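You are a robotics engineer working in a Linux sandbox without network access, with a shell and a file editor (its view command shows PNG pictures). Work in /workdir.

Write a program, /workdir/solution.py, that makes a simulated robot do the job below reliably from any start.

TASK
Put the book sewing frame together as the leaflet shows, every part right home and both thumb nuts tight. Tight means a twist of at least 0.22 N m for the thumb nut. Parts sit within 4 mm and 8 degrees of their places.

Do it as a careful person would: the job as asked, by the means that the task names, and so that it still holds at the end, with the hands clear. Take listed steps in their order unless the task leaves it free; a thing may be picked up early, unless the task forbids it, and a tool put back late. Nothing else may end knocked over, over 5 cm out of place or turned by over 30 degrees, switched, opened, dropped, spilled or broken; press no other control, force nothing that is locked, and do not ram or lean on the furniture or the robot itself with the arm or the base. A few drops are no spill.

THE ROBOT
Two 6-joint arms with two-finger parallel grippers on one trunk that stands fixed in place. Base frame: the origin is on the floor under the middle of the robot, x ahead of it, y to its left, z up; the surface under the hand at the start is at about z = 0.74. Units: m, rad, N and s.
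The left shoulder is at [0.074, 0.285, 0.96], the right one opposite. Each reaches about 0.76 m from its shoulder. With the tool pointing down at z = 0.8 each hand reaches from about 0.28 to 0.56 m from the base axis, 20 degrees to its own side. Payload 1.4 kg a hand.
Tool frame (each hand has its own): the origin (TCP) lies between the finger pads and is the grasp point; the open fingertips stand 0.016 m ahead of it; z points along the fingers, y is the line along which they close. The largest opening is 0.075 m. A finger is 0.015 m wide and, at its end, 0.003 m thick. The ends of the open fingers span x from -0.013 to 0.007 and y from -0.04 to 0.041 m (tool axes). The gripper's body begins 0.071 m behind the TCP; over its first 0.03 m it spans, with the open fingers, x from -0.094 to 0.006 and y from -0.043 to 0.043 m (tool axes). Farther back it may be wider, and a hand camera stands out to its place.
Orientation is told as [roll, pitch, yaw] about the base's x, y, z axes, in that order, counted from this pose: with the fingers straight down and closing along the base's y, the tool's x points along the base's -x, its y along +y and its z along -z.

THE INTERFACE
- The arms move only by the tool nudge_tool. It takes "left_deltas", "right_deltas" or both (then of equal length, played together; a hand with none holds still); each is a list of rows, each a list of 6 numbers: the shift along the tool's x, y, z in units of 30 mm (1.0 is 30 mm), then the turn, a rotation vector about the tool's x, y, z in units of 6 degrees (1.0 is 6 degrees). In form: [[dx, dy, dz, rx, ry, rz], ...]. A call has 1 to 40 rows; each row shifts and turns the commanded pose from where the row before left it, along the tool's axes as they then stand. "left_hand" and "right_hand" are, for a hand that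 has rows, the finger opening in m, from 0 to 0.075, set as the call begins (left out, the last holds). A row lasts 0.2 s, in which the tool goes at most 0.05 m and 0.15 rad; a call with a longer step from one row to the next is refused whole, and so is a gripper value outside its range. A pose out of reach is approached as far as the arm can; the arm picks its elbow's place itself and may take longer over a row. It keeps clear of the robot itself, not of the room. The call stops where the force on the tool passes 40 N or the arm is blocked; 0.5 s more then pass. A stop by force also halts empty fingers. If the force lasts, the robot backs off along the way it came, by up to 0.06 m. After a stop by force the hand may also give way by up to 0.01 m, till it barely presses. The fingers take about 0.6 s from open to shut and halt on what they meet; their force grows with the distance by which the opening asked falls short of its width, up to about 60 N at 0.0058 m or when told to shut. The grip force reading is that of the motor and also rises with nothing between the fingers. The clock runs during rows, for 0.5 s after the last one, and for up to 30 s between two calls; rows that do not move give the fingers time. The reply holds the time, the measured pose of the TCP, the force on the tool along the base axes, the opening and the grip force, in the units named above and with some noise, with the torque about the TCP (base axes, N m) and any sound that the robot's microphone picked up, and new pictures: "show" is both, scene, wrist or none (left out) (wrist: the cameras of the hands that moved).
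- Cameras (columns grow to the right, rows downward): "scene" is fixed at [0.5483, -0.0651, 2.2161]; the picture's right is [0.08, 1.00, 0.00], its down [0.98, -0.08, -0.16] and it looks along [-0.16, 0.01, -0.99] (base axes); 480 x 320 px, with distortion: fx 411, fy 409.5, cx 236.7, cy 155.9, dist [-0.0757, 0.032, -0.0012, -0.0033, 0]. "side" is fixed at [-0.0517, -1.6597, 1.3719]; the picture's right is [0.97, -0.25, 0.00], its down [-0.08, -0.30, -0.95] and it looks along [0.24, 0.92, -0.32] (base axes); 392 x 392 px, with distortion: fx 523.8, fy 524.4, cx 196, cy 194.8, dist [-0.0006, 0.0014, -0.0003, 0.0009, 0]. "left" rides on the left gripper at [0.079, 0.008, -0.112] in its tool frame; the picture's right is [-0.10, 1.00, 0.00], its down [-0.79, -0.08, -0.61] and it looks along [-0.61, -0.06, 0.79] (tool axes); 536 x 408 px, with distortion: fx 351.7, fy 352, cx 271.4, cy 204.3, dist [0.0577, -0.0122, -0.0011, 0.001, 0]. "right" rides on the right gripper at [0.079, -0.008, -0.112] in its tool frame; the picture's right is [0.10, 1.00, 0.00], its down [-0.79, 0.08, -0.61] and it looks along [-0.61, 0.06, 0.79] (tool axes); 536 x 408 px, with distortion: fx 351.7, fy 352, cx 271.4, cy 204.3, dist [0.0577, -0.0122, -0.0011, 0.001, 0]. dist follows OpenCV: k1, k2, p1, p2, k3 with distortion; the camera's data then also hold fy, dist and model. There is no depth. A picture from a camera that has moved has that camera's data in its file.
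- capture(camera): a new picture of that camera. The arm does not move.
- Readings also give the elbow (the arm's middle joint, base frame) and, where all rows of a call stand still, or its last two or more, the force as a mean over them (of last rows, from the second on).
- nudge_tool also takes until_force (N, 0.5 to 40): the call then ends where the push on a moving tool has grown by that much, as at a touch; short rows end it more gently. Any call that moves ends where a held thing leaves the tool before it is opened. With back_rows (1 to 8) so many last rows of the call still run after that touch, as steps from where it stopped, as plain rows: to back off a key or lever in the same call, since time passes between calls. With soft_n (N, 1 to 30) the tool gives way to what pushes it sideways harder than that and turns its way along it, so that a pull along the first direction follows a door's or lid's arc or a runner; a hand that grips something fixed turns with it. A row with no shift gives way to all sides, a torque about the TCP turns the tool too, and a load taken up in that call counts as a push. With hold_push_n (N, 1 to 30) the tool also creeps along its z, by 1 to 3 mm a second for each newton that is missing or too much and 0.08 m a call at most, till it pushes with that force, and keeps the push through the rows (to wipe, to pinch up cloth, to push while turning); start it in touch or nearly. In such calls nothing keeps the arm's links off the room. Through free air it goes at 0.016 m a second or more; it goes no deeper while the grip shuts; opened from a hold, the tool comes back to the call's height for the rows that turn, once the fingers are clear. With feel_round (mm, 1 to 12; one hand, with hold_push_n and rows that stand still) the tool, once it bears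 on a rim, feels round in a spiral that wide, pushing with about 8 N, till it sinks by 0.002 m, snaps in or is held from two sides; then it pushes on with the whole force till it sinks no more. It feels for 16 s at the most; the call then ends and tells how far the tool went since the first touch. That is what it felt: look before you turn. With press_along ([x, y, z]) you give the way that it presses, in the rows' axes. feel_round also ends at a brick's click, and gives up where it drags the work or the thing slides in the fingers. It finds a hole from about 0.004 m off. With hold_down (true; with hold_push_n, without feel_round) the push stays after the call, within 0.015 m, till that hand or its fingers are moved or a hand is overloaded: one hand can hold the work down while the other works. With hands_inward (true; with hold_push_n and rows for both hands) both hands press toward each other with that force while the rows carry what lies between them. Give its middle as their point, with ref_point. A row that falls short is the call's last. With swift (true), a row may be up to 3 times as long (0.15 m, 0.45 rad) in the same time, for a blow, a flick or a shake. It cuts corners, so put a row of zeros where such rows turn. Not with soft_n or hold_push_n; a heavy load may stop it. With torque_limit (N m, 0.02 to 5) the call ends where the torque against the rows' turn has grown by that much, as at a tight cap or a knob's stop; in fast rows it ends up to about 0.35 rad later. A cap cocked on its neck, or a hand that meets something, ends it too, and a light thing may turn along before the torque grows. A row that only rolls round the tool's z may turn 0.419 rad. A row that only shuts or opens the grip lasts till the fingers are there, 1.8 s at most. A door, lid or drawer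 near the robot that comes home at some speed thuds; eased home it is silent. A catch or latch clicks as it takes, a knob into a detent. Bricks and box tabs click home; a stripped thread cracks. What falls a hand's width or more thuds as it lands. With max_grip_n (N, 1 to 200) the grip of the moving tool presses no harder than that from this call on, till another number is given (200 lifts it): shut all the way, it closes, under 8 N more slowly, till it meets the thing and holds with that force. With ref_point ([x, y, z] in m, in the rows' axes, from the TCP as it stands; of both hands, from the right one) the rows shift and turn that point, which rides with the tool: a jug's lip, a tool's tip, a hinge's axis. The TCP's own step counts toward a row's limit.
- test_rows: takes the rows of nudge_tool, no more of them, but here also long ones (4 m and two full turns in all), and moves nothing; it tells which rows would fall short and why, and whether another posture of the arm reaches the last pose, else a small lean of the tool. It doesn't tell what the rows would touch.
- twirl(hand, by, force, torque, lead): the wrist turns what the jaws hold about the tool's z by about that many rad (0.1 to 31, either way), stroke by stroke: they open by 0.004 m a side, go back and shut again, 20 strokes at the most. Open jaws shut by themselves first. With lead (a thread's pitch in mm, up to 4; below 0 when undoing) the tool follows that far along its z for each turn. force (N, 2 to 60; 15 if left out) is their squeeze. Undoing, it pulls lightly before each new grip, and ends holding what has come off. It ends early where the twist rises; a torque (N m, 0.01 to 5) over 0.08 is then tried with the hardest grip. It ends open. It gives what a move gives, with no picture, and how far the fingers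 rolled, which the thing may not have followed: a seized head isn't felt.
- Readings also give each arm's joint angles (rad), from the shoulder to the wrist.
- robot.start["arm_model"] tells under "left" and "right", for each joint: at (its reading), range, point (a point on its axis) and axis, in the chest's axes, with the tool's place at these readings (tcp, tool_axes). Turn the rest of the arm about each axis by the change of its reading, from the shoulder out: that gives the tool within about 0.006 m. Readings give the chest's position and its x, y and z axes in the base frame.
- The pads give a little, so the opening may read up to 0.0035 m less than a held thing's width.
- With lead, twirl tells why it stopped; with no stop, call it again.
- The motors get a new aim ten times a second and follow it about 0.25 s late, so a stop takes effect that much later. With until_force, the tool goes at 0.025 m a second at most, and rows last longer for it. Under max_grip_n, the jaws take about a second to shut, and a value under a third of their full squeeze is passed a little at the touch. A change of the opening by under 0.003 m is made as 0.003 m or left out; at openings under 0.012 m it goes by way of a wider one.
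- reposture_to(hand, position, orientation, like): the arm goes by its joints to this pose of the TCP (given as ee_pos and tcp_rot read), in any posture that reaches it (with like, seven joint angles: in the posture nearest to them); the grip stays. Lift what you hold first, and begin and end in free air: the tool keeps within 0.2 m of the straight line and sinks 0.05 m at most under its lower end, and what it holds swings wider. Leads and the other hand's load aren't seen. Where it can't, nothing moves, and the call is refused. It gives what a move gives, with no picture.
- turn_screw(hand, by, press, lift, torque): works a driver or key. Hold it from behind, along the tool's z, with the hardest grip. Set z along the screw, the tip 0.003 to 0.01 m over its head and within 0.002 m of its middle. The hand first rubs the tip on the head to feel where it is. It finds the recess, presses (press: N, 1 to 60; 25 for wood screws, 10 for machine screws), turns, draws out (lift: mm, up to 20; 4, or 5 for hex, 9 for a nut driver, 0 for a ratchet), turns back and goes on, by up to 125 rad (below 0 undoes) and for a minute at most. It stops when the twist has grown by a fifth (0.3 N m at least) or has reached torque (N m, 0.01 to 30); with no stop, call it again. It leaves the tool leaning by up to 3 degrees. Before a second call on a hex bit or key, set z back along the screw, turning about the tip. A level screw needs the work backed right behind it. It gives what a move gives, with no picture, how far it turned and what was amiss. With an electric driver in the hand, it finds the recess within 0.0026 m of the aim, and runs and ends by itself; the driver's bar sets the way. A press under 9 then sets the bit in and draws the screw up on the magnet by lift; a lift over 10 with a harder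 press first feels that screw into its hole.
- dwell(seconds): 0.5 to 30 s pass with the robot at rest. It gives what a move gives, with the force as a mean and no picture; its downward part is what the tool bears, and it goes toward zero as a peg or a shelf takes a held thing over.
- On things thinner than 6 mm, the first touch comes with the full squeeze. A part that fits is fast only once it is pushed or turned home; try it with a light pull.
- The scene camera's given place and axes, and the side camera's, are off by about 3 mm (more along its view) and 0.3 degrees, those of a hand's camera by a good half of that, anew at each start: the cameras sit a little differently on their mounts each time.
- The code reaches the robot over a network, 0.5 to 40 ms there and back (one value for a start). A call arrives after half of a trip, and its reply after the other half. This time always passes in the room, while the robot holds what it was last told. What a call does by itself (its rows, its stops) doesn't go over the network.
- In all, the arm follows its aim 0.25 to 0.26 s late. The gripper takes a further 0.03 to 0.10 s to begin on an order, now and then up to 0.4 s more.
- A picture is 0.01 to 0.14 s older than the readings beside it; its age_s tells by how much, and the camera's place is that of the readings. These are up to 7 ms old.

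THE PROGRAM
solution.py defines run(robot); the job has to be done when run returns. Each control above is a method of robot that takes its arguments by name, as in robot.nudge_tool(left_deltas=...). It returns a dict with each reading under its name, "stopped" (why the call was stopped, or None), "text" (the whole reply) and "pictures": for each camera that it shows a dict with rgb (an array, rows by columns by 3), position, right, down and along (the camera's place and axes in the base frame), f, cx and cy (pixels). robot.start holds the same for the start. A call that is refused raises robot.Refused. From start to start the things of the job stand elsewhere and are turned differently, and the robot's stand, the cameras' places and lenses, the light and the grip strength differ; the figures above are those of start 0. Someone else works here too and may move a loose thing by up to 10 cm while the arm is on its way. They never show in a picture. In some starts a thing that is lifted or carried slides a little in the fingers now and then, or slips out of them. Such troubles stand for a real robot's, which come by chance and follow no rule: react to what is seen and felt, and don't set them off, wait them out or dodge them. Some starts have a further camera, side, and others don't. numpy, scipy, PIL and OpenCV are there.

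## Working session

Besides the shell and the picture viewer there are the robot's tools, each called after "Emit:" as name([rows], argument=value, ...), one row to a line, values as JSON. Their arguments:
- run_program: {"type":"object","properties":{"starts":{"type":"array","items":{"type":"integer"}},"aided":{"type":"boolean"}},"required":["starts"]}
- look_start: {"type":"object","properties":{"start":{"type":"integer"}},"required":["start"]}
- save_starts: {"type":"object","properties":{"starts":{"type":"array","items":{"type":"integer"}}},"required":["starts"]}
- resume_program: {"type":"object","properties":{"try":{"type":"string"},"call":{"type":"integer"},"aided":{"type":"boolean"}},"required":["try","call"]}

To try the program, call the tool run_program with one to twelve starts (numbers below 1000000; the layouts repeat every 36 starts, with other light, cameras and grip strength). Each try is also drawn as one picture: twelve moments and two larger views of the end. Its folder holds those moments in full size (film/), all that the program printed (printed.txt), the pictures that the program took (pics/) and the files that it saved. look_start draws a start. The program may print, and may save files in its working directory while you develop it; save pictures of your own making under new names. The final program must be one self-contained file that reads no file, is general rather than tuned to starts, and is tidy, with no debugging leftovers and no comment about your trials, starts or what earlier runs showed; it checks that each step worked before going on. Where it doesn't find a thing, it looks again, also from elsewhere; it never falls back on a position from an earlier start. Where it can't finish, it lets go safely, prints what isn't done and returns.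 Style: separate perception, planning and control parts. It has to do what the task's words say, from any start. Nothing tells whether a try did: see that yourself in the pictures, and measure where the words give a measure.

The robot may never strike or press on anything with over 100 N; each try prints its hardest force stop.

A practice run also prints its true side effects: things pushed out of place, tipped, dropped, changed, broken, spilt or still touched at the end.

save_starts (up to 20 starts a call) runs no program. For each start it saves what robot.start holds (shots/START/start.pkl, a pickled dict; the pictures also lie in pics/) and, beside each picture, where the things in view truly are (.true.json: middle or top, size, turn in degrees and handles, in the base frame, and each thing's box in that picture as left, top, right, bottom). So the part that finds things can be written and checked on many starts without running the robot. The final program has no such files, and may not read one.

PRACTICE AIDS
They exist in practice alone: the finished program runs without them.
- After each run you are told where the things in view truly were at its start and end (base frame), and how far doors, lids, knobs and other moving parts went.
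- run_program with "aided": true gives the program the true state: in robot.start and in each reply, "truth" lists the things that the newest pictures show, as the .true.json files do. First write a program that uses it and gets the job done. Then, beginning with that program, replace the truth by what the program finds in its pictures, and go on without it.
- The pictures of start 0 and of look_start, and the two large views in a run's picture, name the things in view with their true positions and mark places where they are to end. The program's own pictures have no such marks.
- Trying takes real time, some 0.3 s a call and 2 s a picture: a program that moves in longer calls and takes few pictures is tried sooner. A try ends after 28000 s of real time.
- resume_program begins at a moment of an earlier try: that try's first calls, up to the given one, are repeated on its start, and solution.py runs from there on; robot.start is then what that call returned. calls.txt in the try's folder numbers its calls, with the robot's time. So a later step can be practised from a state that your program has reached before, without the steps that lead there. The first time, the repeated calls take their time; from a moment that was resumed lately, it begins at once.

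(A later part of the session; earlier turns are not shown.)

```bash
cd /workdir && cat src/d_vision.py src/e_world.py src/f_eyes.py
```

```text
# ======================================================================================================
# Perception
# ======================================================================================================

Match = namedtuple("Match", "twist information share count score")


def sample(image, pixels):
    flat = np.ascontiguousarray(pixels.reshape(-1, pixels.shape[-2], 2), np.float32)
    values = cv2.remap(image, flat, None, cv2.INTER_LINEAR, borderMode=cv2.BORDER_REPLICATE)
    return values.reshape(pixels.shape[:-1] + image.shape[2:])


class Picture:
    """One picture with its lens. Points are given in the camera's axes."""

    def __init__(self, camera, data):
        self.camera = camera
        self.rgb = np.asarray(data["rgb"], np.float32)
        self.size = np.array(self.rgb.shape[1::-1])
        self.focal = np.array([data["f"], data.get("fy", data["f"])], float)
        self.centre = np.array([data["cx"], data["cy"]], float)
        self.distortion = np.array(data.get("dist", np.zeros(5)), float)
        self.covered = np.zeros(self.rgb.shape[:2], np.uint8)
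        self._logs = {}

    def logs(self, blur):
        if blur not in self._logs:
            self._logs[blur] = np.log(cv2.GaussianBlur(self.rgb, (0, 0), blur) + 6)
        return self._logs[blur]

    def project(self, points):
        depth = np.maximum(points[..., 2], 1e-3)
        x, y = points[..., 0] / depth, points[..., 1] / depth
        k1, k2, p1, p2, k3 = self.distortion
        r = np.minimum(x * x + y * y, 1.6)
        gain = 1 + r * (k1 + r * (k2 + r * k3)) + 2 * np.clip(p1 * y + p2 * x, -0.05, 0.05)
        return np.stack([x * gain + p2 * r, y * gain + p1 * r], -1) * self.focal + self.centre

    def rays(self, pixels):
        lens = np.array([[self.focal[0], 0, self.centre[0]], [0, self.focal[1], self.centre[1]], [0, 0, 1]])
        flat = cv2.undistortPoints(np.array(pixels, float).reshape(-1, 1, 2), lens, self.distortion)[:, 0]
        return np.column_stack([flat, np.ones(len(flat))])

    def shows(self, points, border=3):
        """Which points fall inside the picture and are not behind the camera's own hand."""
        pixels = self.project(points)
        inside = (points[..., 2] > 0.03) & ((pixels > border) & (pixels < self.size - 1 - border)).all(-1)
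        column, row = np.round(pixels[inside]).astype(int).T
        inside[inside] = self.covered[row, column] == 0
        return inside


class EdgeFit:
    """Finds the pose near a guess at which a shape's edges lie on those of a picture."""

    EDGE_NOISE = 0.3
    INDEPENDENT_SAMPLES = 25

    def __init__(self, picture, visible_edges, guess, covariance):
        self.picture, self.visible_edges, self.guess = picture, visible_edges, guess
        self.covariance = covariance + np.diag([1e-10] * 3 + [1e-8] * 3)
        self.prior = np.linalg.inv(self.covariance)

    def best(self, least=8):
        edges = self.visible_edges(self.guess)
        if len(edges.points) < least:
            return None
        matches = [self._refine(twist, reach, least) for twist, reach in self._starts(edges)]
        return max(filter(None, matches), key=lambda match: match.score, default=None)

    def _drawn(self, edges, twist):
        """The pixels of the edges, their outward normals, and the pixels' change with the twist."""
        placed = self.guess @ from_twist(twist)
        step, points = 1e-5, edges.points
        moves = [edges.tangents, edges.outward, X, Y, Z] + [np.cross(axis, points) for axis in (X, Y, Z)]
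        pixels = self.picture.project(apply(placed, np.array([points] + [points + step * m for m in moves])))
        change = (pixels[1:] - pixels[0]) / step
        normals = unit(change[0][:, ::-1] * [1, -1])
        normals *= np.where((normals * change[1]).sum(1) < 0, -1, 1)[:, None]
        return pixels[0], normals, change[2:].transpose(1, 2, 0)

    def _contrast(self, kinds, pixels, normals, blur):
        """From -1 to 1, how much the picture looks like each edge at these pixels."""
        logs, reach = self.picture.logs(blur), normals * (0.7 + blur)
        fall = sample(logs, pixels - reach) - sample(logs, pixels + reach)
        return np.where(kinds == ANY, 0.7 * np.tanh(norm(fall) / 0.4), np.tanh((fall * CONTRASTS[kinds]).sum(-1) / 0.25))

    def _starts(self, edges):
        """A few distinct twists that look promising, drawn from the prior."""
        pixels, normals, change = self._drawn(edges, np.zeros(6))
        root = np.linalg.cholesky(self.covariance)
        spread = math.sqrt(((change @ root) ** 2).sum((1, 2)).mean())
        if spread < 1.2:
            return [(np.zeros(6), 3)]
        some = slice(None, None, len(pixels) // 160 + 1)
        pixels, normals, change, kinds = pixels[some], normals[some], change[some], edges.kinds[some]
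        blur = 1 if spread < 5 else 2 if spread < 14 else 4
        draws = np.random.default_rng(0).normal(size=(int(min(4000, 150 * spread)), 6)) * 1.3
        draws[0] = 0
        twists = draws @ root.T
        moved = pixels + np.tensordot(twists, change, (1, 2))
        scores = self._contrast(kinds, moved, normals, blur).mean(1) - 0.002 * (draws ** 2).sum(1)
        starts, floor = [], scores.max() - 0.4 * abs(scores.max())
        while len(starts) < 5 and scores.max() >= floor:
            k = scores.argmax()
            starts.append((twists[k], 2 + 2 * blur))
            scores[norm(moved - moved[k]).mean(1) < 1 + 1.5 * blur] = -np.inf
        return starts

    def _offsets(self, kinds, pixels, normals, reach):
        """How far outward the picture's edge lies from each sample, and how sure that is."""
        steps = np.arange(-reach - 1.5, reach + 1.51, 0.5)
        line = pixels + steps[:, None, None] * normals
        along = normals[:, ::-1] * [1, -1]
        profile = sum(sample(self.picture.rgb, line + k * along) for k in (-1, 0, 1)) / 3
        slope = norm(gaussian_filter1d(profile, 1.4, axis=0, order=1, mode="nearest")) * 2
        peak = (slope >= np.roll(slope, 1, 0)) & (slope > np.roll(slope, -1, 0)) & (abs(steps) <= reach)[:, None]
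        sure = np.clip(self._contrast(kinds, line, normals, 0.7) * 2 - 0.2, 0, 1) * np.clip(slope / 3 - 0.5, 0, 1)
        appeal = peak * sure * np.sqrt(slope) * np.exp(-(steps[:, None] / reach) ** 2)
        k, n = appeal[1:-1].argmax(0) + 1, np.arange(len(pixels))
        before, at, after = slope[k - 1, n], slope[k, n], slope[k + 1, n]
        fine = np.clip(0.25 * (before - after) / np.minimum(before - 2 * at + after, -1e-6), -0.5, 0.5)
        return steps[k] + fine, (sure * peak)[k, n]

    def _refine(self, twist, reach, least):
        for turn, reach in enumerate([reach, reach, max(3, reach // 2), 3, 2.5, 2.5]):
            if turn % 2 == 0:
                edges = self.visible_edges(self.guess @ from_twist(twist))
                if len(edges.points) < least:
                    return None
            pixels, normals, change = self._drawn(edges, twist)
            rows = (change * normals[:, :, None]).sum(1)
            offsets, sure = self._offsets(edges.kinds, pixels, normals, reach)
            trust = min(1.0, self.INDEPENDENT_SAMPLES / max(sure.sum(), 1)) / self.EDGE_NOISE ** 2
            vague = np.hypot(1, VAGUENESS[edges.kinds] * norm(rows[:, :3]))
            for scale in (reach / 2, reach / 3, reach / 4):
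                weights = trust * sure / (vague + (offsets / scale) ** 2 / vague) ** 2
                information = rows.T @ (weights[:, None] * rows)
                step = np.linalg.solve(information + self.prior, rows.T @ (weights * offsets) - self.prior @ twist)
                twist, offsets = twist + step, offsets - rows @ step
        hits = (sure * np.exp(-(offsets / (0.85 * vague)) ** 4)).sum()
        score = hits - 0.3 * len(sure) - 0.3 * twist @ self.prior @ twist
        return Match(twist, information, hits / len(sure), len(sure), score)


# ------------------------------------------------------------------------------------------------------
# The world: one Kalman filter over the arms' errors, the cameras' mounts and the poses of the things
# ------------------------------------------------------------------------------------------------------


def spread(shift, turn):
    """A twist's covariance from standard deviations in mm and degrees."""
    return np.diag(np.concatenate([np.broadcast_to(shift, 3) * MM, np.broadcast_to(turn, 3) * DEG]) ** 2)


def adjoint(t):
    out = np.zeros((6, 6))
    out[:3, :3] = out[3:, 3:] = t[:3, :3]
    out[:3, 3:] = np.cross(t[:3, 3], t[:3, :3].T).T
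    return out


class Node:
    """Something with an uncertain pose relative to a parent."""

    def __init__(self, world, name, shape=None):
        self.name, self.shape = name, shape
        self.parent, self.local = None, np.eye(4)
        self.slot = world.allot(self, 6)

    def pose(self):
        return self.local if self.parent is None else self.parent.pose() @ self.local

    def motion(self, size):
        """How the node moves, in base axes, with each number of the filter."""
        out = np.zeros((6, size)) if self.parent is None else self.parent.motion(size)
        out[:, self.slot] = adjoint(self.pose())
        return out

    def correct(self, change):
        self.local = self.local @ from_twist(change)


class Linkage:
    """Where an arm's tool truly is: its joint readings with their offsets, sag and play."""

    PLAY = np.array([4.5, 0.6, 0.6, 0.6, 2.0, 1.0]) * 1e-3
    DOUBT = np.array([0.025, 0.025, 0.025, 0.05, 0.05, 0.05, 0.012, 0.012, 0.012, 0.008, 0.002, 0.001, 0.004, 0.004, 0.003])

    def __init__(self, world, kinematics):
        self.kinematics = kinematics
        self.q, self.leaning = np.zeros(6), np.zeros(6)
        self.errors = np.zeros(len(self.DOUBT))
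        self.slot = world.allot(self, len(self.DOUBT))
        world.covariance[self.slot, self.slot] = np.diag(self.DOUBT ** 2)

    def _effects(self, q, leaning):
        pitch = np.cumsum(q[1:4])
        out = np.hstack([np.eye(6), np.zeros((6, 6))])
        out[1:5, 6:10] = np.diag([0.6 * math.sin(pitch[0]) + 0.5 * math.sin(pitch[1]), math.sin(pitch[1]),
                                  math.sin(pitch[2]), math.sin(q[4]) * math.cos(pitch[2])])
        out[0, 10], out[4, 11] = leaning[0], leaning[4]
        return out

    def _true_joints(self, q, leaning):
        return q - self.PLAY * leaning + self._effects(q, leaning) @ self.errors[:12]

    def tool(self, q, leaning=np.zeros(6)):
        return pose(self.errors[12:]) @ self.kinematics.tool(self._true_joints(q, leaning))

    def joints(self, tool, leaning=np.zeros(6)):
        """The joint readings at which the tool truly has this pose."""
        true = self.kinematics.joints(pose(-self.errors[12:]) @ tool)
        if true is None:
            return None
        q = true - self.errors[:6]
        return q + true - self._true_joints(q, leaning)

    def pose(self):
        return self.tool(self.q, self.leaning)

    def motion(self, size):
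        joints = adjoint(pose(self.pose()[:3, 3])) @ self.kinematics.jacobian(self._true_joints(self.q, self.leaning))
        out = np.zeros((6, size))
        out[:, self.slot] = np.hstack([joints @ self._effects(self.q, self.leaning), np.eye(6, 3)])
        return out

    def correct(self, change):
        self.errors = self.errors + change


class World:
    MODEL_DOUBT = spread(0.1, 0.05)

    def __init__(self):
        self.members, self.things = [], []
        self.covariance = np.zeros((0, 0))

    def allot(self, member, size):
        self.members.append(member)
        self.covariance = np.pad(self.covariance, (0, size))
        return slice(len(self.covariance) - size, len(self.covariance))

    def put(self, node, parent, local, covariance):
        """Gives a node a new pose and forgets what was known about it."""
        node.parent, node.local = parent, local
        self.covariance[node.slot, :] = self.covariance[:, node.slot] = 0
        self.covariance[node.slot, node.slot] = covariance
        if node.shape is not None and node not in self.things:
            self.things.append(node)
        return node

    def loosen(self, node, covariance, about=np.eye(4)):
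        """Adds doubt, given in the frame `about` of the node's own frame."""
        self.covariance[node.slot, node.slot] += adjoint(about) @ covariance @ adjoint(about).T

    def fade(self, node, keep, covariance):
        """Lets a node's pose drift back toward its parent's."""
        node.local = from_twist(keep * twist_between(np.eye(4), node.local))
        self.covariance[node.slot, :] *= keep
        self.covariance[:, node.slot] *= keep
        self.loosen(node, (1 - keep ** 2) * covariance)

    def relation(self, node, other):
        """How the node moves against another, in its own axes, with each number of the filter."""
        size = len(self.covariance)
        return adjoint(inverse(node.pose())) @ (node.motion(size) - (0 if other is None else other.motion(size)))

    def hand_over(self, node, parent):
        """Gives a node a new parent and leaves it where it is."""
        change = np.eye(len(self.covariance))
        change[node.slot] = self.relation(node, parent)
        self.covariance = change @ self.covariance @ change.T
        node.parent, node.local = parent, node.pose() if parent is None else inverse(parent.pose()) @ node.pose()

    def doubt(self, node, other):
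        relation = self.relation(node, other)
        return relation @ self.covariance @ relation.T + self.MODEL_DOUBT

    def absorb(self, node, camera, match):
        doubt, cross = self.doubt(node, camera), self.covariance @ self.relation(node, camera).T
        shrink = np.linalg.solve(np.eye(6) + match.information @ doubt, match.information)
        self._update(cross @ np.linalg.solve(doubt, match.twist), cross @ shrink @ cross.T)

    def constrain(self, node, other, rows, misses, noise):
        """Takes in that rows @ (the node's twist against the other) equals the misses."""
        rows = np.atleast_2d(rows) @ self.relation(node, other)
        cross = self.covariance @ rows.T
        gain = cross @ np.linalg.inv(rows @ cross + np.eye(len(rows)) * np.square(noise))
        self._update(gain @ np.atleast_1d(misses), gain @ cross.T)

    def _update(self, change, shrink):
        self.covariance = self.covariance - (shrink + shrink.T) / 2
        for member in self.members:
            member.correct(change[member.slot])


# ------------------------------------------------------------------------------------------------------
# Following known things in pictures
# ------------------------------------------------------------------------------------------------------


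def camera_pose(data):
    left, _, right = np.linalg.svd(np.array([data["right"], data["down"], data["along"]], float).T)
    return pose(data["position"], left @ right)


def subset(edges, keep):
    return Edges(*(column[keep] for column in edges))


class Eyes:
    def __init__(self, robot, world, arms):
        self.robot, self.world, self.arms = robot, world, arms
        self.cameras = {}
        for name, data in robot.start["pictures"].items():
            camera = self.cameras[name] = Node(world, name)
            if name in arms:
                mount = inverse(read_tool(robot.start, name)) @ camera_pose(data)
                world.put(camera, arms[name].hand, mount, spread(1.8, 0.2))
                self.check_mount(self.picture(name, data))
            else:
                world.put(camera, None, camera_pose(data), spread((3, 3, 6), 0.3))

    def take(self, name):
        return self.picture(name, self.robot.capture(camera=name)["pictures"][name])

    def picture(self, name, data):
        picture = Picture(self.cameras[name], data)
        if name in self.arms:
            pieces = [np.array([[0.007, y, z] for y in (-0.08, 0.08) for z in (-0.065, -0.1)])]
            for rings, sign in itertools.product(((FINGER_END, FINGER_KNEE), (FINGER_KNEE, FINGER_ROOT)), (1, -1)):
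                piece = np.vstack(rings + (() if rings[0] is FINGER_END else (FINGER_ROOT - 0.012 * Z,)))
                pieces.append((piece + Y * self.arms[name].opening / 2) * [1, sign, 1])
            for piece in pieces:
                pixels = picture.project(apply(inverse(picture.camera.local), piece))
                cv2.fillConvexPoly(picture.covered, cv2.convexHull(np.round(pixels).astype(np.int32)), 1)
            picture.covered = cv2.dilate(picture.covered, np.ones((5, 5), np.uint8))
        return picture

    def check_mount(self, picture):
        """Corrects a hand camera's mount by the outline of the fingers."""
        arm, camera = self.arms[picture.camera.name], picture.camera
        points = np.vstack([np.linspace(a, b, 12)[2:-2] for a, b in FINGER_OUTLINE]) + Y * arm.opening / 2
        tangents = np.repeat(unit(FINGER_OUTLINE[:, 1] - FINGER_OUTLINE[:, 0]), 8, axis=0)
        points, tangents = (np.vstack([half, half * [1, -1, 1]]) for half in (points, tangents))
        edges = Edges(points, tangents, np.cross(tangents, X), np.full(len(points), ANY))
        match = EdgeFit(picture, lambda _: edges, inverse(camera.local), self.world.doubt(arm.hand, camera)).best()
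        if match and match.share > 0.4:
            self.world.absorb(arm.hand, camera, match)

    def unhidden(self, picture, points, ignore=()):
        """Which points, in base axes, the picture should show."""
        lens = picture.camera.pose()
        eye = lens[:3, 3]
        seen = picture.shows(apply(inverse(lens), points))
        if not seen.any():
            return seen
        lines, depth = unit(points - eye), norm(points - eye)
        for other in self.world.things:
            if other in ignore:
                continue
            placed = other.pose()
            middle = apply(placed, other.shape.middle) - eye
            if (norm(np.cross(lines[seen], middle)) < other.shape.radius).any():
                back = inverse(placed)
                seen &= ~other.shape.hides(apply(back, eye), apply(back, points - 0.004 * lines), 0.7 * MM)
        for name, arm in self.arms.items():
            if name != picture.camera.name:
                balls = arm.balls()
                along = np.clip(lines @ (balls[:, :3] - eye).T, 0, depth[:, None])
                apart = norm(eye + along[..., None] * lines[:, None] - balls[:, :3])
                seen &= (apart > balls[:, 3] + 0.006).all(1)
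        return seen

    def match(self, picture, thing, guess, doubt, least=8):
        """Fits a thing to a picture, starting from a pose in base axes."""
        lens, shape = picture.camera.pose(), thing.shape

        def visible_edges(seen_as):
            eye = inverse(seen_as)[:3, 3]
            edges = shape.edges(eye)
            edges = subset(edges, picture.shows(apply(seen_as, edges.points)))
            edges = subset(edges, ~shape.hides(eye, edges.points + 0.001 * edges.outward, -0.15 * MM))
            edges = subset(edges, self.unhidden(picture, apply(guess, edges.points), (thing,)))
            beyond = eye + 30 * (edges.points + 0.001 * edges.outward - eye)
            kinds = edges.kinds.copy()
            for other in self.world.things if shape.kind == WOOD else ():
                if other.shape.kind in (WOOD, WALNUT):
                    back = np.eye(4) if other is thing else inverse(other.pose()) @ guess
                    behind = other.shape.hides(apply(back, eye), apply(back, beyond), 0) & (edges.kinds == WOOD)
                    kinds[behind & (kinds >= 0)] = -1 if other.shape.kind == WOOD else BRASS
            return subset(edges._replace(kinds=kinds), kinds >= 0)

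        return EdgeFit(picture, visible_edges, inverse(lens) @ guess, doubt).best(least)

    def track(self, picture, thing, share=0.5):
        """Corrects the world by a thing's edges. True: found. False: not where it should be. None: out of view."""
        match = self.match(picture, thing, thing.pose(), self.world.doubt(thing, picture.camera), least=14)
        if match is None:
            return None
        if match.share >= share:
            self.world.absorb(thing, picture.camera, match)
        return bool(match.share >= share)
```

```bash
cd /workdir && cat src/h_plan.py src/k_arm.py
```

```text
# ======================================================================================================
# Planning
# ======================================================================================================

LOWEST_JOINTS = np.array([-1.9, -0.9, 0.55, -1.46, -1.4, -1.98])
HIGHEST_JOINTS = np.array([1.9, 1.95, 2.72, 1.49, 1.4, 1.98])
TRUNK = Shape(BLACK, 1000).box((0, 0, 830), (326, 860, 126)).cylinder(130, 0, 860).cylinder(80, 860, 1700)


class Planner:
    """Clearances and paths for one arm, with the world as it stands when the planner is made."""

    def __init__(self, scene, arm, opening=None, ignore=(), load=None):
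        self.arm, self.level = arm, scene.level
        self.hand = hand_balls(arm.opening if opening is None else opening)
        self.load = np.zeros((0, 4))
        load = load or (arm.held and (arm.held, arm.held.local))
        if load:
            points = load[0].shape.surface
            points = apply(load[1], points[::len(points) // 80 + 1])
            self.load = np.column_stack([points, np.zeros(len(points))])
            ignore = (*ignore, load[0])
        self.obstacles = [(thing.shape, inverse(thing.pose()), apply(thing.pose(), thing.shape.middle))
                          for thing in scene.world.things if thing not in ignore]
        self.obstacles += [(shape, inverse(at), apply(at, shape.middle)) for shape, at in scene.fixtures]
        other = next(a for a in scene.arms.values() if a is not arm).balls()
        self.other = np.vstack([other[other[:, 3] > 0.02], other[other[:, 3] < 0.02][::9] + [0, 0, 0, 0.02]])

    def joints(self, tool):
        q = self.arm.linkage.joints(tool)
        return q if q is not None and (q > LOWEST_JOINTS).all() and (q < HIGHEST_JOINTS).all() else None

    def room(self, balls):
        """The least distance of balls from the table and the things on it, up to 0.04."""
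        least = min(0.04, (balls[:, 2] - balls[:, 3]).min() - self.level)
        for shape, back, middle in self.obstacles:
            near = balls[norm(balls[:, :3] - middle) - balls[:, 3] < shape.radius + least]
            if len(near):
                least = min(least, (shape.distance(apply(back, near[:, :3])) - near[:, 3]).min())
        return least

    def clearance(self, q, loaded=True):
        hand = placed_balls(self.arm.linkage.tool(q), np.vstack([self.hand, self.load]) if loaded else self.hand)
        limbs = arm_balls(self.arm.kinematics, q)
        balls = np.vstack([hand, limbs[4:]])
        few = np.vstack([hand[hand[:, 3] > 0.02], hand[::7]])
        gaps = [self.room(balls), (TRUNK.distance(balls[:, :3]) - balls[:, 3]).min() - 0.008]
        for mine, theirs, spare in ((np.vstack([few, limbs[4:]]), self.other, 0.025), (few, limbs[:4], 0.01)):
            gaps.append((norm(mine[:, None, :3] - theirs[:, :3]) - mine[:, 3:] - theirs[:, 3]).min() - spare)
        return min(gaps)

    def line(self, start, end, step=0.01):
        """Joint angles along a straight move of the tool, or None where that is out of reach."""
        twist = twist_between(start, end)
        count = max(1, math.ceil(max(norm(twist[:3]) / step, norm(twist[3:]) / 0.12)))
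        path = [self.joints(start @ from_twist(twist * (k + 1) / count)) for k in range(count)]
        return None if any(q is None for q in path) else path

    @staticmethod
    def length(a, b):
        return float(norm((b - a) * [0.45, 0.4, 0.35, 0.25, 0.2, 0.14]))

    def route(self, start, end, wanted=0.02):
        """Joint angles to pass on a free way from start to end, or None."""
        tight = [(q, max(self.clearance(q), -0.004)) for q in (start, end)]

        def free(q):
            need = min([wanted] + [gap - 0.002 + 0.1 * self.length(q, at) for at, gap in tight])
            return self.clearance(q) >= need

        def joined(a, b):
            count = math.ceil(self.length(a, b) / 0.012)
            return all(free(a + (b - a) * k / count) for k in sorted(range(1, count + 1), key=lambda k: k % 4))

        if joined(start, end):
            return [end]
        outs = [[q] + [up for up in self._raised(q) if joined(q, up)] for q in (start, end)]
        ways = sorted(([a, b, end] for a in outs[0] for b in outs[1]),
                      key=lambda way: sum(map(self.length, [start] + way, way)))
        for way in ways[1:]:
            if joined(way[0], way[1]):
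                return way
        return self._explore(start, end, outs, joined)

    def _raised(self, q):
        """Postures above and behind the given one."""
        tool = self.arm.linkage.tool(q)
        shifts = [0.05 * Z, 0.12 * Z, -0.07 * tool[:3, 2], -0.08 * X + 0.02 * Z]
        options = [self.joints(pose(shift) @ tool) for shift in shifts]
        options += [np.clip(q - [0, lift, -bend, 0, 0, 0], LOWEST_JOINTS, HIGHEST_JOINTS)
                    for lift, bend in ((0.25, 0), (0.5, 0.1), (0.9, 0.3))]
        return [option for option in options if option is not None]

    def _explore(self, start, end, outs, joined):
        """Grows random trees from both ends till they meet, and then cuts the corners."""
        chance = np.random.default_rng(0)
        trees = [[[root] if q is root else [root, q] for q in out] for root, out in zip((start, end), outs)]
        low = np.maximum(np.minimum(start, end) - [0.4, 1.0, 0.6, 0.8, 0.6, 0.6], LOWEST_JOINTS)
        high = np.minimum(np.maximum(start, end) + [0.4, 0.1, 0.6, 0.4, 0.6, 0.6], HIGHEST_JOINTS)
        for turn in range(500):
            mine, theirs, aim = trees[turn % 2], trees[1 - turn % 2], chance.uniform(low, high)
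            branch = min(mine, key=lambda b: self.length(b[-1], aim))
            q = branch[-1] + (aim - branch[-1]) * min(1, 0.1 / self.length(branch[-1], aim))
            if not joined(branch[-1], q):
                continue
            mine.append(branch + [q])
            other = min(theirs, key=lambda b: self.length(b[-1], q))
            if joined(q, other[-1]):
                way = (mine[-1] + other[::-1])[::1 - 2 * (turn % 2)]
                short, k = [], 0
                while k < len(way) - 1:
                    k = next(n for n in range(len(way) - 1, k, -1) if n == k + 1 or joined(way[k], way[n]))
                    short.append(way[k])
                return short
        return None


# ======================================================================================================
# Control
# ======================================================================================================

FINGERS_DOWN = np.diag([-1.0, 1.0, -1.0])
ROW_UNITS = np.array([0.03] * 3 + [6 * DEG] * 3)
STIFFNESS = np.array([80.0, 80, 80, 10, 10, 10])
SCATTER = np.array([1.8, 2.5, 2.5, 2.2, 1.8, 1.8]) * 1e-3


def read_tool(reply, side):
    turn = Rotation.from_euler("xyz", reply[side + "_tcp_rot"]).as_matrix()
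    return pose(reply[side + "_ee_pos"], turn @ FINGERS_DOWN)


class Lag:
    """Learns how far each joint trails its aim: a bias from gravity, and friction against the way it goes."""

    DOUBT = np.array([[1, 6, 5, 3, 2, 1], [1.5, 6, 4, 3, 3, 3]]).T * 1e-3

    def __init__(self):
        self.parts = np.array([[0, -2, -3, 0, 0, 0], [4.5, 23, 16, 11, 11, 9.5]]).T * 1e-3
        self.covariance = self.DOUBT[:, :, None] ** 2 * np.eye(2)

    def lead(self, change):
        """How far past its goal each joint has to be aimed to make this change."""
        return self.parts[:, 0] + self.parts[:, 1] * np.clip(change / 0.0005, -1, 1)

    def forget(self, distance):
        self.covariance += min(1.0, distance / 0.25) * ((0.6 * self.DOUBT[:, :, None]) ** 2 * np.eye(2) - self.covariance)

    def learn(self, change, miss):
        for k in np.flatnonzero(abs(change) > 0.0005):
            row = np.array([1, np.sign(change[k])])
            cross = self.covariance[k] @ row
            gain = cross / (row @ cross + SCATTER[k] ** 2)
            self.parts[k] += gain * np.clip(miss[k], -0.012, 0.012)
            self.covariance[k] -= np.outer(gain, cross)


class Arm:
    """Drives one arm by its joints, aiming past each goal by the lag that the joint's friction takes up."""

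    SLOP = spread(0.7, 0.2)

    def __init__(self, robot, world, side):
        self.robot, self.world, self.side = robot, world, side
        base = np.add(robot.start["chest position"], robot.start["arm_model"][side]["point"][0])
        self.kinematics = Kinematics([base[0], base[1], robot.start["chest position"][2]])
        self.linkage = Linkage(world, self.kinematics)
        self.hand = world.put(Node(world, side), self.linkage, np.eye(4), self.SLOP)
        self.held = None
        self.lag = Lag()
        self.command = read_tool(robot.start, side)
        self.aim = self.linkage.q = self.kinematics.joints(self.command)
        self.in_step = False
        self._read(robot.start)

    @property
    def q(self):
        return self.linkage.q

    def tool(self):
        return self.hand.pose()

    def balls(self):
        return np.vstack([placed_balls(self.tool(), hand_balls(self.opening)), arm_balls(self.kinematics, self.q)])

    def joints(self, tool):
        """The joint readings that put the hand at a pose near its present one."""
        tool = tool @ inverse(self.hand.local)
        q = self.linkage.joints(tool, self.linkage.leaning)
        if q is None:
            raise Setback("out of reach")
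        return self._past_play(q)

    def _past_play(self, q):
        leaning = np.clip(self.linkage.leaning + (q - self.q) / 0.0005, -1, 1)
        return np.clip(q + Linkage.PLAY * (leaning - self.linkage.leaning), LOWEST_JOINTS - 0.03, HIGHEST_JOINTS + 0.02)

    def _read(self, reply):
        q = self.kinematics.joints(read_tool(reply, self.side))
        moved = np.zeros(6) if q is None else q - self.q
        self.linkage.leaning = np.clip(self.linkage.leaning + moved / np.maximum(Linkage.PLAY, 0.002), -1, 1)
        self.linkage.q = self.q + moved
        self.world.fade(self.hand, 0.96 * math.exp(-norm(moved) / 0.8), self.SLOP)
        self.opening = reply[self.side + "_width"]
        self.reply = reply

    def synchronise(self):
        """Gives the robot the commanded pose outright, since rows only tell it changes."""
        angles = Rotation.from_matrix(self.command[:3, :3] @ FINGERS_DOWN).as_euler("xyz")
        try:
            self._read(self.robot.reposture_to(hand=self.side, position=self.command[:3, 3].tolist(),
                                               orientation=angles.tolist()))
            self.in_step = True
        except self.robot.Refused:
            pass

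    def lose_step(self):
        self.aim, self.command, self.in_step = self.q, self.kinematics.tool(self.q), False

    def send(self, aims, still=0, opening=None, **options):
        """Plays joint aims, a row for each. Returns False where the robot ended the call early."""
        rows = []
        for aim in aims:
            aim = np.clip(aim, LOWEST_JOINTS - [0, 0, 0.15, 0.05, 0.08, 0.06], HIGHEST_JOINTS + 0.04)
            twist = twist_between(self.command, self.kinematics.tool(aim))
            count = math.ceil(max(norm(twist[:3]) / 0.045, norm(twist[3:]) / 0.14, 1e-6))
            for k in range(count):
                tool = self.kinematics.tool(self.aim + (aim - self.aim) * (k + 1) / count)
                rows.append((twist_between(self.command, tool) / ROW_UNITS).tolist())
                self.command = tool
            self.aim = aim
        rows += [[0.0] * 6] * still
        if opening is not None:
            options[self.side + "_hand"] = float(opening)
        for k in range(0, len(rows), 40):
            self._read(self.robot.nudge_tool(**{self.side + "_deltas": rows[k:k + 40]}, **options))
            if self.reply["stopped"] or "out of reach" in self.reply["text"]:
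                self.lose_step()
                return False
        return True

    def offset_for(self, force, point, q=None):
        """How far the aim has to be shifted for the hand to press with a force at a point."""
        q = self.q if q is None else q
        wrench = np.concatenate([force, np.cross(point - self.linkage.tool(q)[:3, 3], force)])
        return self.kinematics.jacobian(q).T @ wrench / STIFFNESS

    def follow(self, path, still=1, extra=0.0, learn=True, **options):
        """Moves through joint angles, a row for each."""
        changes = np.diff([self.q, *path], axis=0)
        aims = [q + self.lag.lead(change) + extra for q, change in zip(path, changes)]
        before = self.q
        if not self.send(aims, still, **options):
            raise Setback(f"the {self.side} arm stopped: {self.reply['stopped'] or 'out of reach'}")
        self.lag.forget(Planner.length(before, self.q) + 0.003)
        if learn:
            self.lag.learn(changes[-1], path[-1] - self.q)

    def travel(self, way, speed=0.05, **options):
        """Moves through free air by the given postures, easing off toward the end."""
        path, start = [], self.q
        for end in way:
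            length = max(Planner.length(start, end), 0.35 * norm(twist_between(*map(self.kinematics.tool, (start, end)))[3:]))
            count = math.ceil(length / speed)
            path += [start + (end - start) * (k + 1) / count for k in range(count)]
            start = end
        last = path[-2] if len(path) > 1 else self.q
        self.follow(path[:-1] + [last + (way[-1] - last) * t for t in (0.6, 0.9, 1)], still=2, **options)

    def settle(self, tool, point, tolerance, tries=4):
        """Steps toward a pose, by as few joints as will do, till a point of the hand is within a twist's tolerance."""
        for _ in range(tries):
            now = self.tool()
            miss = np.concatenate([apply(tool, point) - apply(now, point), rot_vector(tool @ inverse(now))]) / tolerance
            if norm(miss) < 1:
                break
            effect = adjoint(pose(-now[:3, :3] @ point)) @ self.kinematics.jacobian(self.q) / tolerance[:, None]
            options = []
            for used in itertools.product((0, 1), repeat=6):
                change = np.linalg.lstsq(effect * used, miss, rcond=None)[0] * used
                options.append((norm(effect @ change - miss) ** 2 + ((effect * SCATTER * used) ** 2).sum(), change))
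            change = min(options, key=lambda option: option[0])[1]
            if not change.any():
                break
            self.follow([self._past_play(self.q + change)])

    def grip(self, opening, **options):
        """Moves the fingers with the joints slack."""
        self.send([self.q + self.lag.lead(0)], still=3, opening=opening, **options)
```

```bash
cd /workdir && cat dev/dbg.py dev/e7.py dev/e8r.py dev/e9r.py dev/e10r.py dev/e13r.py dev/ed.py dev/lay.py dev/mont.py
```

```text
# ---- development aids (not part of the final program) ----
import pickle as _pk, time as _tm, traceback as _tb
np.set_printoptions(precision=1, suppress=True, linewidth=190)
_N = [0]
_LOG = open('log.txt', 'w'); _print = print
def print(*a, **k): _print(*a, file=_LOG, flush=True)
_LAST = {}
def _flush():
    if _LAST.get('im') is not None:
        cv2.imwrite(f"d{_LAST['n']:03d}_{_LAST['name']}.jpg", _LAST['im'][..., ::-1], [1, 85]); _LAST['im'] = None
_pic0 = Eyes.picture
def _picture(self, name, data):
    _flush(); p = _pic0(self, name, data); _N[0] += 1; p.n = _N[0]
    im = (255 * (np.asarray(data['rgb']) / 255.) ** 0.75).astype(np.uint8)
    _LAST.update(n=p.n, name=name, im=cv2.resize(im, None, fx=2, fy=2, interpolation=cv2.INTER_CUBIC))
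    return p
Eyes.picture = _picture
def _draw(self, picture, thing, T, col):
    if _LAST.get('im') is None or _LAST['n'] != picture.n: return
    S = inverse(picture.camera.pose()) @ T; eye = inverse(S)[:3, 3]; E = thing.shape.edges(eye)
    k = self.unhidden(picture, apply(T, E.points), (thing,)) & ~thing.shape.hides(eye, E.points + 0.001 * E.outward, -0.15 * MM)
    for u, v in picture.project(apply(S, E.points[k])):
        cv2.circle(_LAST['im'], (int(round(2 * u + .5)), int(round(2 * v + .5))), 1, col, -1)
_match0 = Eyes.match
def _match(self, *a, **k):
    m = _match0(self, *a, **k); _LAST['m'] = m; return m
Eyes.match = _match
_track0 = Eyes.track
def _track(self, picture, thing, *a, **k):
    r = _track0(self, picture, thing, *a, **k); m = _LAST['m']
    if m is not None:
        print(f"    p{picture.n} {thing.name} {r} {m.share:.2f}/{m.count}", m.twist[:3] * 1e3, m.twist[3:] / DEG)
        _draw(self, picture, thing, thing.pose(), (0, 255, 255) if r else (255, 0, 255))
    return r
Eyes.track = _track
_read0 = Arm._read
def _read(self, reply):
    _read0(self, reply)
    odd = [l for l in reply['text'].split('\n') if not l.startswith(('left_', 'right_', 'chest', 't:')) and 'joints allow' not in l]
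    if odd: print('  !!', reply.get('t'), odd)
Arm._read = _read
def show(T): return f"{T[:3, 3] * 1e3} {rot_vector(T) / DEG}"
_LAG = open('lag.txt', 'w')
_send0 = Arm.send
def _send(self, aims, *a, **k):
    q0, a0 = self.q.copy(), self.aim.copy(); r = _send0(self, aims, *a, **k)
    if r:
        prev = aims[-2] if len(aims) > 1 else a0
        _print(self.side, self.held.name if self.held else '-', len(aims), *np.round(np.concatenate([q0, a0, prev, self.aim, self.q]), 5), file=_LAG, flush=True)
    return r
Arm.send = _send
class Scene: pass
def setup(robot):
    S = Scene(); W = S.world = World(); S.level = 0.74; S.fixtures = []
    S.arms = {s: Arm(robot, W, s) for s in SIDES}; S.eyes = Eyes(robot, W, S.arms)
    tr = robot.start['truth']
    P = lambda t, z: pose([*t['centre'][:2], z], rot_z(t['yaw'] * DEG))
    get = lambda n: [t for t in tr if t['name'] == n]
    def add(n, parent, T, cov, shape=None): return W.put(Node(W, n, shape or SHAPES[n]), parent, T, cov)
    flat = spread((2, 2, 0), (0, 0, .7))
    S.bed = add('bed', None, P(get('frame bed')[0], .74), flat); S.bar = add('crossbar', None, P(get('crossbar')[0], .74), flat)
    S.st = {}
    for u in get('upright'):
        side = 'left' if u['centre'][1] > 0 else 'right'; o = -SIDES[side]
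        st = add('stand', None, P(u, .74) @ pose([-.0615 * o, -.0375, 0]), flat, stand_shape(o))
        S.st[side] = dict(stand=st, anchors=[add('anchor', st, pose([x, -.0375, .016]), spread((.6, .6, .1), (3, .3, 1.5))) for x in (-.0605 * o, 0)],
                          upright=add('upright', st, pose([.0615 * o, .0375, .010]), spread((.6, .6, .1), (.3, .3, 1))), collar=add('collar', st, pose([.0615 * o, -.0356, .028]), spread((1, 1, .1), 0)))
    S.nuts = [add('nut', None, P(t, .74), flat) for t in get('thumb nut')]
    for a in S.arms.values(): a.synchronise()
    return S
def look(S, A, things=None):
    p = S.eyes.take(A.side)
    for t in things or S.world.things:
        if S.eyes.track(p, t, .6) is False and t is A.held:
            S.world.loosen(t, spread((6, .5, 10), (1, 6, 1)), inverse(t.local)); S.eyes.track(p, t, .6)
def go(S, A, T, **k):
    pl = Planner(S, A); q = pl.joints(T); assert q is not None, A.linkage.joints(T)
    t = _tm.time(); way = pl.route(A.q, q); A.travel(way, **k); print('go', len(way), round(_tm.time() - t, 1), show(inverse(T) @ A.tool()))
def line(S, A, T, step=.01, **k):
    tw = twist_between(A.tool(), T); n = max(1, math.ceil(norm(tw[:3]) / step)); T0 = A.tool()
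    A.follow([A.joints(T0 @ from_twist(tw * (i + 1) / n)) for i in range(n)], **k); print(' line', (A.tool() - T)[:3, 3] * 1e3, twist_between(T, A.tool())[3:] / DEG)
def facing(T): return T if T[0, 1] > 0 else T @ pose(axes=rot_z(math.pi))
def grasp(z, tilt, yaw=0): return pose([0, 0, z], rot_z(math.pi / 2 + yaw) @ rot_y(-tilt) @ FINGERS_DOWN)
def pick(S, A, part, G, opening, up, refs):
    go(S, A, pose([0, 0, .045]) @ part.pose() @ G, opening=WIDEST); look(S, A, refs + [part])
    line(S, A, pose([0, 0, .022]) @ part.pose() @ G, opening=opening); look(S, A, refs + [part])
    line(S, A, part.pose() @ G); A.settle(part.pose() @ G, np.zeros(3), np.array([.001]*3+[DEG]*3)); print(' at', show(inverse(part.pose() @ G) @ A.tool()))
    A.grip(0.0); print(' grip', A.opening, A.reply[A.side + '_finger_force'])
    S.world.hand_over(part, A.hand); A.held = part; S.world.loosen(part, spread(1, 2), G); look(S, A, refs + [part])
    line(S, A, pose([0, 0, up]) @ A.tool(), .005); S.world.loosen(part, spread(.5, 1), G); look(S, A, refs + [part]); print(' inhand', show(G @ part.local), A.opening)
def insert(S, A, part, base, seat, depth, refs, tol=np.array([.0004, .0004, .002, .02, .02, .02])):
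    goal = lambda h: pose([0, 0, h]) @ base.pose() @ seat @ inverse(part.local)
    rel = lambda: inverse(base.pose() @ seat) @ part.pose()
    go(S, A, goal(depth + .015)); look(S, A, refs + [part])
    line(S, A, goal(depth + .004)); look(S, A, refs + [part]); print(' rel', show(rel()))
    for k in range(5):
        for i in range(4):
            A.settle(goal(depth + .003), part.local[:3, 3], tol, 1); print(' settle', show(rel()))
        line(S, A, goal(depth - .006), .002, learn=False); print(' rel', show(rel()))
        S.world.loosen(part, spread(.3, 1), inverse(part.local)); look(S, A, refs + [part]); print(' seen', show(rel()))
        if rel()[2, 3] < depth - .0025: break
    line(S, A, goal(0), .004, learn=False, extra=A.offset_for(-5 * Z, part.pose()[:3, 3])); print(' rel', show(rel()))
    S.world.loosen(part, spread(.3, 1), inverse(part.local)); look(S, A, refs + [part]); print(' seen', show(rel()))
def release(S, A, part, base, opening, refs):
    A.send([A.q + A.lag.lead(0)]); A.grip(opening); A.held = None; S.world.hand_over(part, base); S.world.loosen(part, spread(.5, .4))
    line(S, A, A.tool() @ pose([0, 0, -.03])); look(S, A, refs + [part]); print(' final', show(part.local))

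def save(S):
    r = S.eyes.robot
    for a in S.arms.values(): a.robot = None
    S.eyes.robot = None
    import types, sys
    class P(_pk.Pickler):
        def persistent_id(self, o): return o.__name__ if isinstance(o, type) and globals().get(o.__name__) is o else None
    P(open('state.pkl', 'wb')).dump(S)
def load(robot, f):
    class U(_pk.Unpickler):
        def persistent_load(self, n): return globals()[n]
    S = U(f).load(); S.eyes.robot = robot
    for a in S.arms.values(): a.robot = robot
    return S
def run(robot):
  try:
    S = setup(robot)
    for side, x in (('right', 132), ('left', -132)):
        A = S.arms[side]; st = S.st[side]; home = A.tool()
        print('=== upright', side)
        part = st['upright']; G = grasp(.124, .1)
        pick(S, A, part, G, .05, .035, [st['stand'], S.bed])
        insert(S, A, part, S.bed, pose([x * MM, -.04, .008]), .018, [S.bed])
        release(S, A, part, S.bed, .05, [S.bed]); line(S, A, A.tool() @ pose([0, 0, -.045]))
        print('=== collar', side)
        up = part; part = st['collar']; G = grasp(.019, .15)
        pick(S, A, part, G, .05, .03, [st['stand'], S.bed])
        insert(S, A, part, up, pose([0, 0, .16]), .02, [S.bed, up])
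        line(S, A, up.pose() @ pose([0, 0, .128]) @ inverse(part.local), .004)
        release(S, A, part, up, .05, [S.bed, up]); line(S, A, A.tool() @ pose([0, 0, -.025]))
        go(S, A, pose([.3, .35 * SIDES[side], .95], FINGERS_DOWN))
    print('=== bar'); A = S.arms['right']; B = S.arms['left']; ups = [S.st[s][k] for s in SIDES for k in ('upright', 'collar')]
    G = grasp(.019, 0, math.pi / 2)
    pick(S, A, S.bar, G, .05, .03, [S.bed])
    insert(S, A, S.bar, S.bed, pose([0, -.04, .168]), .02, [S.bed] + ups, np.array([.0005, .0005, .002, .02, .01, .004]))
    line(S, A, S.bed.pose() @ pose([0, -.04, .156]) @ inverse(S.bar.local), .004)
    release(S, A, S.bar, S.bed, .05, [S.bed] + ups)
    print('=== nut'); nut = S.nut = min(S.nuts, key=lambda n: n.pose()[1, 3]); up = S.st['right']['upright']
    k = round((.45 - heading(nut.pose())) / (math.pi / 4) - .5); yaw = (k + .5) * math.pi / 4
    G = grasp(.02, 0, yaw - math.pi / 2)
    pick(S, A, nut, G, .055, .03, [S.bed])
    seat = pose([0, 0, .18], rot_z(math.pi / 2 + .45 - yaw)); part = nut
    goal = lambda h: pose([0, 0, h]) @ up.pose() @ seat @ inverse(part.local)
    go(S, A, goal(.015)); look(S, A, [S.bed, S.bar, nut] + ups); line(S, A, goal(.004)); look(S, A, [S.bed, S.bar, nut] + ups)
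    A.settle(goal(.003), part.local[:3, 3], np.array([.0004, .0004, .002, .02, .02, .02])); print(show(inverse(up.pose() @ seat) @ nut.pose())); S.seat = seat
    print('=== done', A.reply['t'])
  except Exception: print(_tb.format_exc())
  _flush(); save(S)
def run(robot):
  S = load(robot, open('/workdir/runs/013_start22/state.pkl', 'rb'))
  try:
    A = S.arms['right']; line(S, A, pose([0, 0, -.029]) @ A.tool()); release(S, A, S.bar, None, .05, [S.bed])
    print('=== bar'); A = S.arms['right']; B = S.arms['left']; ups = [S.st[s][k] for s in SIDES for k in ('upright', 'collar')]
    G = pose([.02, 0, 0]) @ grasp(.018, .4, math.pi / 2)
    for _ in range(3):
        try: pick(S, A, S.bar, G, .05, .03, [S.bed]); break
        except Setback:
            print(A.opening, A.reply['right_finger_force']); A.grip(.06); A.held = None; S.world.hand_over(S.bar, None); T = S.bar.pose()
            S.world.put(S.bar, None, pose([*T[:2, 3], .74], rot_z(heading(T))), spread((4, 4, 0), (0, 0, 2)))
    insert(S, A, S.bar, S.bed, pose([0, -.04, .168]), .02, [S.bed] + ups, np.array([.0005, .0005, .002, .02, .01, .004]))
    line(S, A, S.bed.pose() @ pose([0, -.04, .156]) @ inverse(S.bar.local), .004)
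    release(S, A, S.bar, S.bed, .05, [S.bed] + ups)
    print('=== nut'); nut = S.nut = min(S.nuts, key=lambda n: n.pose()[1, 3]); up = S.st['right']['upright']
    k = round((.45 - heading(nut.pose())) / (math.pi / 4) - .5); yaw = (k + .5) * math.pi / 4
    G = grasp(.02, 0, yaw - math.pi / 2)
    pick(S, A, nut, G, .055, .03, [S.bed])
    seat = pose([0, 0, .18], rot_z(math.pi / 2 + .45 - yaw)); part = nut
    goal = lambda h: pose([0, 0, h]) @ up.pose() @ seat @ inverse(part.local)
    go(S, A, goal(.015)); look(S, A, [S.bed, S.bar, nut] + ups); line(S, A, goal(.004)); look(S, A, [S.bed, S.bar, nut] + ups)
    A.settle(goal(.003), part.local[:3, 3], np.array([.0004, .0004, .002, .02, .02, .02])); print(show(inverse(up.pose() @ seat) @ nut.pose())); S.seat = seat
    print('=== done', A.reply['t'])
  except Exception: print(_tb.format_exc())
  _flush(); save(S)
def run(robot):
  S = load(robot, open('/workdir/runs/015_start22/state.pkl', 'rb'))
  try:
    A = S.arms['right']; ups = [S.st[s][k] for s in SIDES for k in ('upright', 'collar')]
    print('=== nut'); nut = S.nut = min(S.nuts, key=lambda n: n.pose()[1, 3]); up = S.st['right']['upright']
    k = round((1. - heading(nut.pose())) / (math.pi / 4) - .5); yaw = (k + .5) * math.pi / 4
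    pick(S, A, nut, grasp(.019, -.4, yaw - math.pi / 2), .055, .02, [S.bed])
    line(S, A, pose([.032, 0, 0]) @ A.tool()); line(S, A, pose([0, 0, .7405 - nut.pose()[2, 3]]) @ A.tool()); release(S, A, nut, None, .06, [S.bed])
    k = round((1.1 - heading(nut.pose())) / (math.pi / 4) - .5); yaw = (k + .5) * math.pi / 4
    G = grasp(.021, 0, yaw - math.pi / 2)
    pick(S, A, nut, G, .055, .03, [S.bed])
    seat = pose([0, 0, .18], rot_z(math.pi / 2 + .45 - yaw)); part = nut
    goal = lambda h: pose([0, 0, h]) @ up.pose() @ seat @ inverse(part.local)
    go(S, A, goal(.015)); look(S, A, [S.bed, S.bar, nut] + ups); line(S, A, goal(.007)); look(S, A, [S.bed, S.bar, nut] + ups)
    A.settle(goal(.004), part.local[:3, 3], np.array([.0004, .0004, .002, .02, .02, .02])); print(show(inverse(up.pose() @ seat) @ nut.pose())); S.seat = seat
    print('=== done', A.reply['t'])
  except Exception: print(_tb.format_exc())
  _flush(); save(S)
def run(robot):
  S = load(robot, open('/workdir/runs/023_start22/state.pkl', 'rb'))
  try:
    A = S.arms['right']; nut = part = S.nut; up = S.st['right']['upright']; nut.shape = SHAPES['nut']
    def tell(tag, pic=True):
        t = []
        if pic: r = robot.capture(camera='right'); t = [t for t in r.get('truth', []) if t['name'] in ('thumb nut', 'crossbar') and t['centre'][2] > .8]
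        print(tag, A.tool()[:3, 3] * 1e3, round(heading(A.tool()) / DEG), A.opening, A.reply['right_finger_force'], [(x['centre'], x['yaw'], x.get('tilt')) for x in t], round(A.q[5], 3), (A.aim - A.q) * 1e3, A.reply['right_torque'][2], A.reply['t'])
    c = apply(up.pose(), .175 * Z); c[2] = .937
    at = lambda a: pose(c, rot_z(a) @ FINGERS_DOWN)
    ok = [a for a in np.arange(3, -2.5, -.135) if abs(A.linkage.joints(at(a))[5]) < 1.95]
    def sweep(angles, **k):
        try: A.follow([A.joints(at(a)) for a in angles], **k)
        except Setback as e: print(e)
    A.grip(.05); now = heading(A.tool() @ pose(axes=FINGERS_DOWN))
    sweep([a for a in ok[::-1] if a > now]); tell('back', False)
    A.grip(0, max_grip_n=8); tell('grip')
    for k in range(1, 22, 2):
        sweep(ok[k:k + 2], learn=False); tell('turned')
        if A.reply['right_torque'][2] > .14: break
    A.grip(0, max_grip_n=200); tell('grip')
    a = heading(A.tool() @ pose(axes=FINGERS_DOWN))
    for k in range(16):
        a -= .02 if k < 10 else .04; sweep([a], learn=False); tell('tight', k % 2)
    A.grip(0); tell('slack')
    print('=== done', A.reply['t'])
  except Exception: print(_tb.format_exc())
  _flush(); save(S)
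def sub(f,a,b,n=1):
    f='/workdir/'+f; s=open(f).read(); assert a in s,(f,a); open(f,'w').write(s.replace(a,b,n))
def between(f,a,b,new):
    f='/workdir/'+f; s=open(f).read(); i=s.index(a); j=s.index(b,i) if b else len(s); open(f,'w').write(s[:i]+new+s[j:])
import json,glob,numpy as np
def things(s):
    out=[]
    for f in sorted(glob.glob(f'/workdir/shots/{s}/pics/*.true.json'),key=lambda f:'scene' not in f):
        for t in json.load(open(f))['things']:
            c=t.get('centre') or t.get('top')
            if c is None: continue
            if not any(o['name']==t['name'] and np.linalg.norm(np.subtract(o['c'],c))<.003 for o in out):
                t['c']=c; out.append(t)
    return out
if __name__=='__main__':
  for s in range(36):
    T=things(s); g=lambda n:[t for t in T if t['name']==n]
    f=lambda t,y=True:f"({t['c'][0]*100:.0f},{t['c'][1]*100:.0f}"+(f",{t.get('yaw',0):.0f})" if y else ")")
    print(s,'bed',*map(f,g('frame bed')),'bar',*map(f,g('crossbar')),'up',*map(f,g('upright')),'nut',*[f(t,0) for t in g('thumb nut')],'h',*map(f,g('tape hanger')))
import sys,glob
from PIL import Image, ImageDraw
def mont(fs,out='/workdir/v/a.png',cols=3,crop=None,scale=1,rot=True):
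    ims=[]
    for f in fs:
        im=Image.open(f).convert('RGB')
        if crop: im=im.crop(crop)
        if rot: im=im.rotate(180)
        if scale!=1: im=im.resize((int(im.width*scale),int(im.height*scale)),Image.BICUBIC)
        ImageDraw.Draw(im).text((2,2),f.split('/')[-1][:-4],fill=(255,255,0))
        ims.append(im)
    w=max(i.width for i in ims);h=max(i.height for i in ims)
    W=Image.new('RGB',(w*min(cols,len(ims)),h*((len(ims)+cols-1)//cols)))
    for i,im in enumerate(ims): W.paste(im,((i%cols)*w,(i//cols)*h))
    W.save(out)
```

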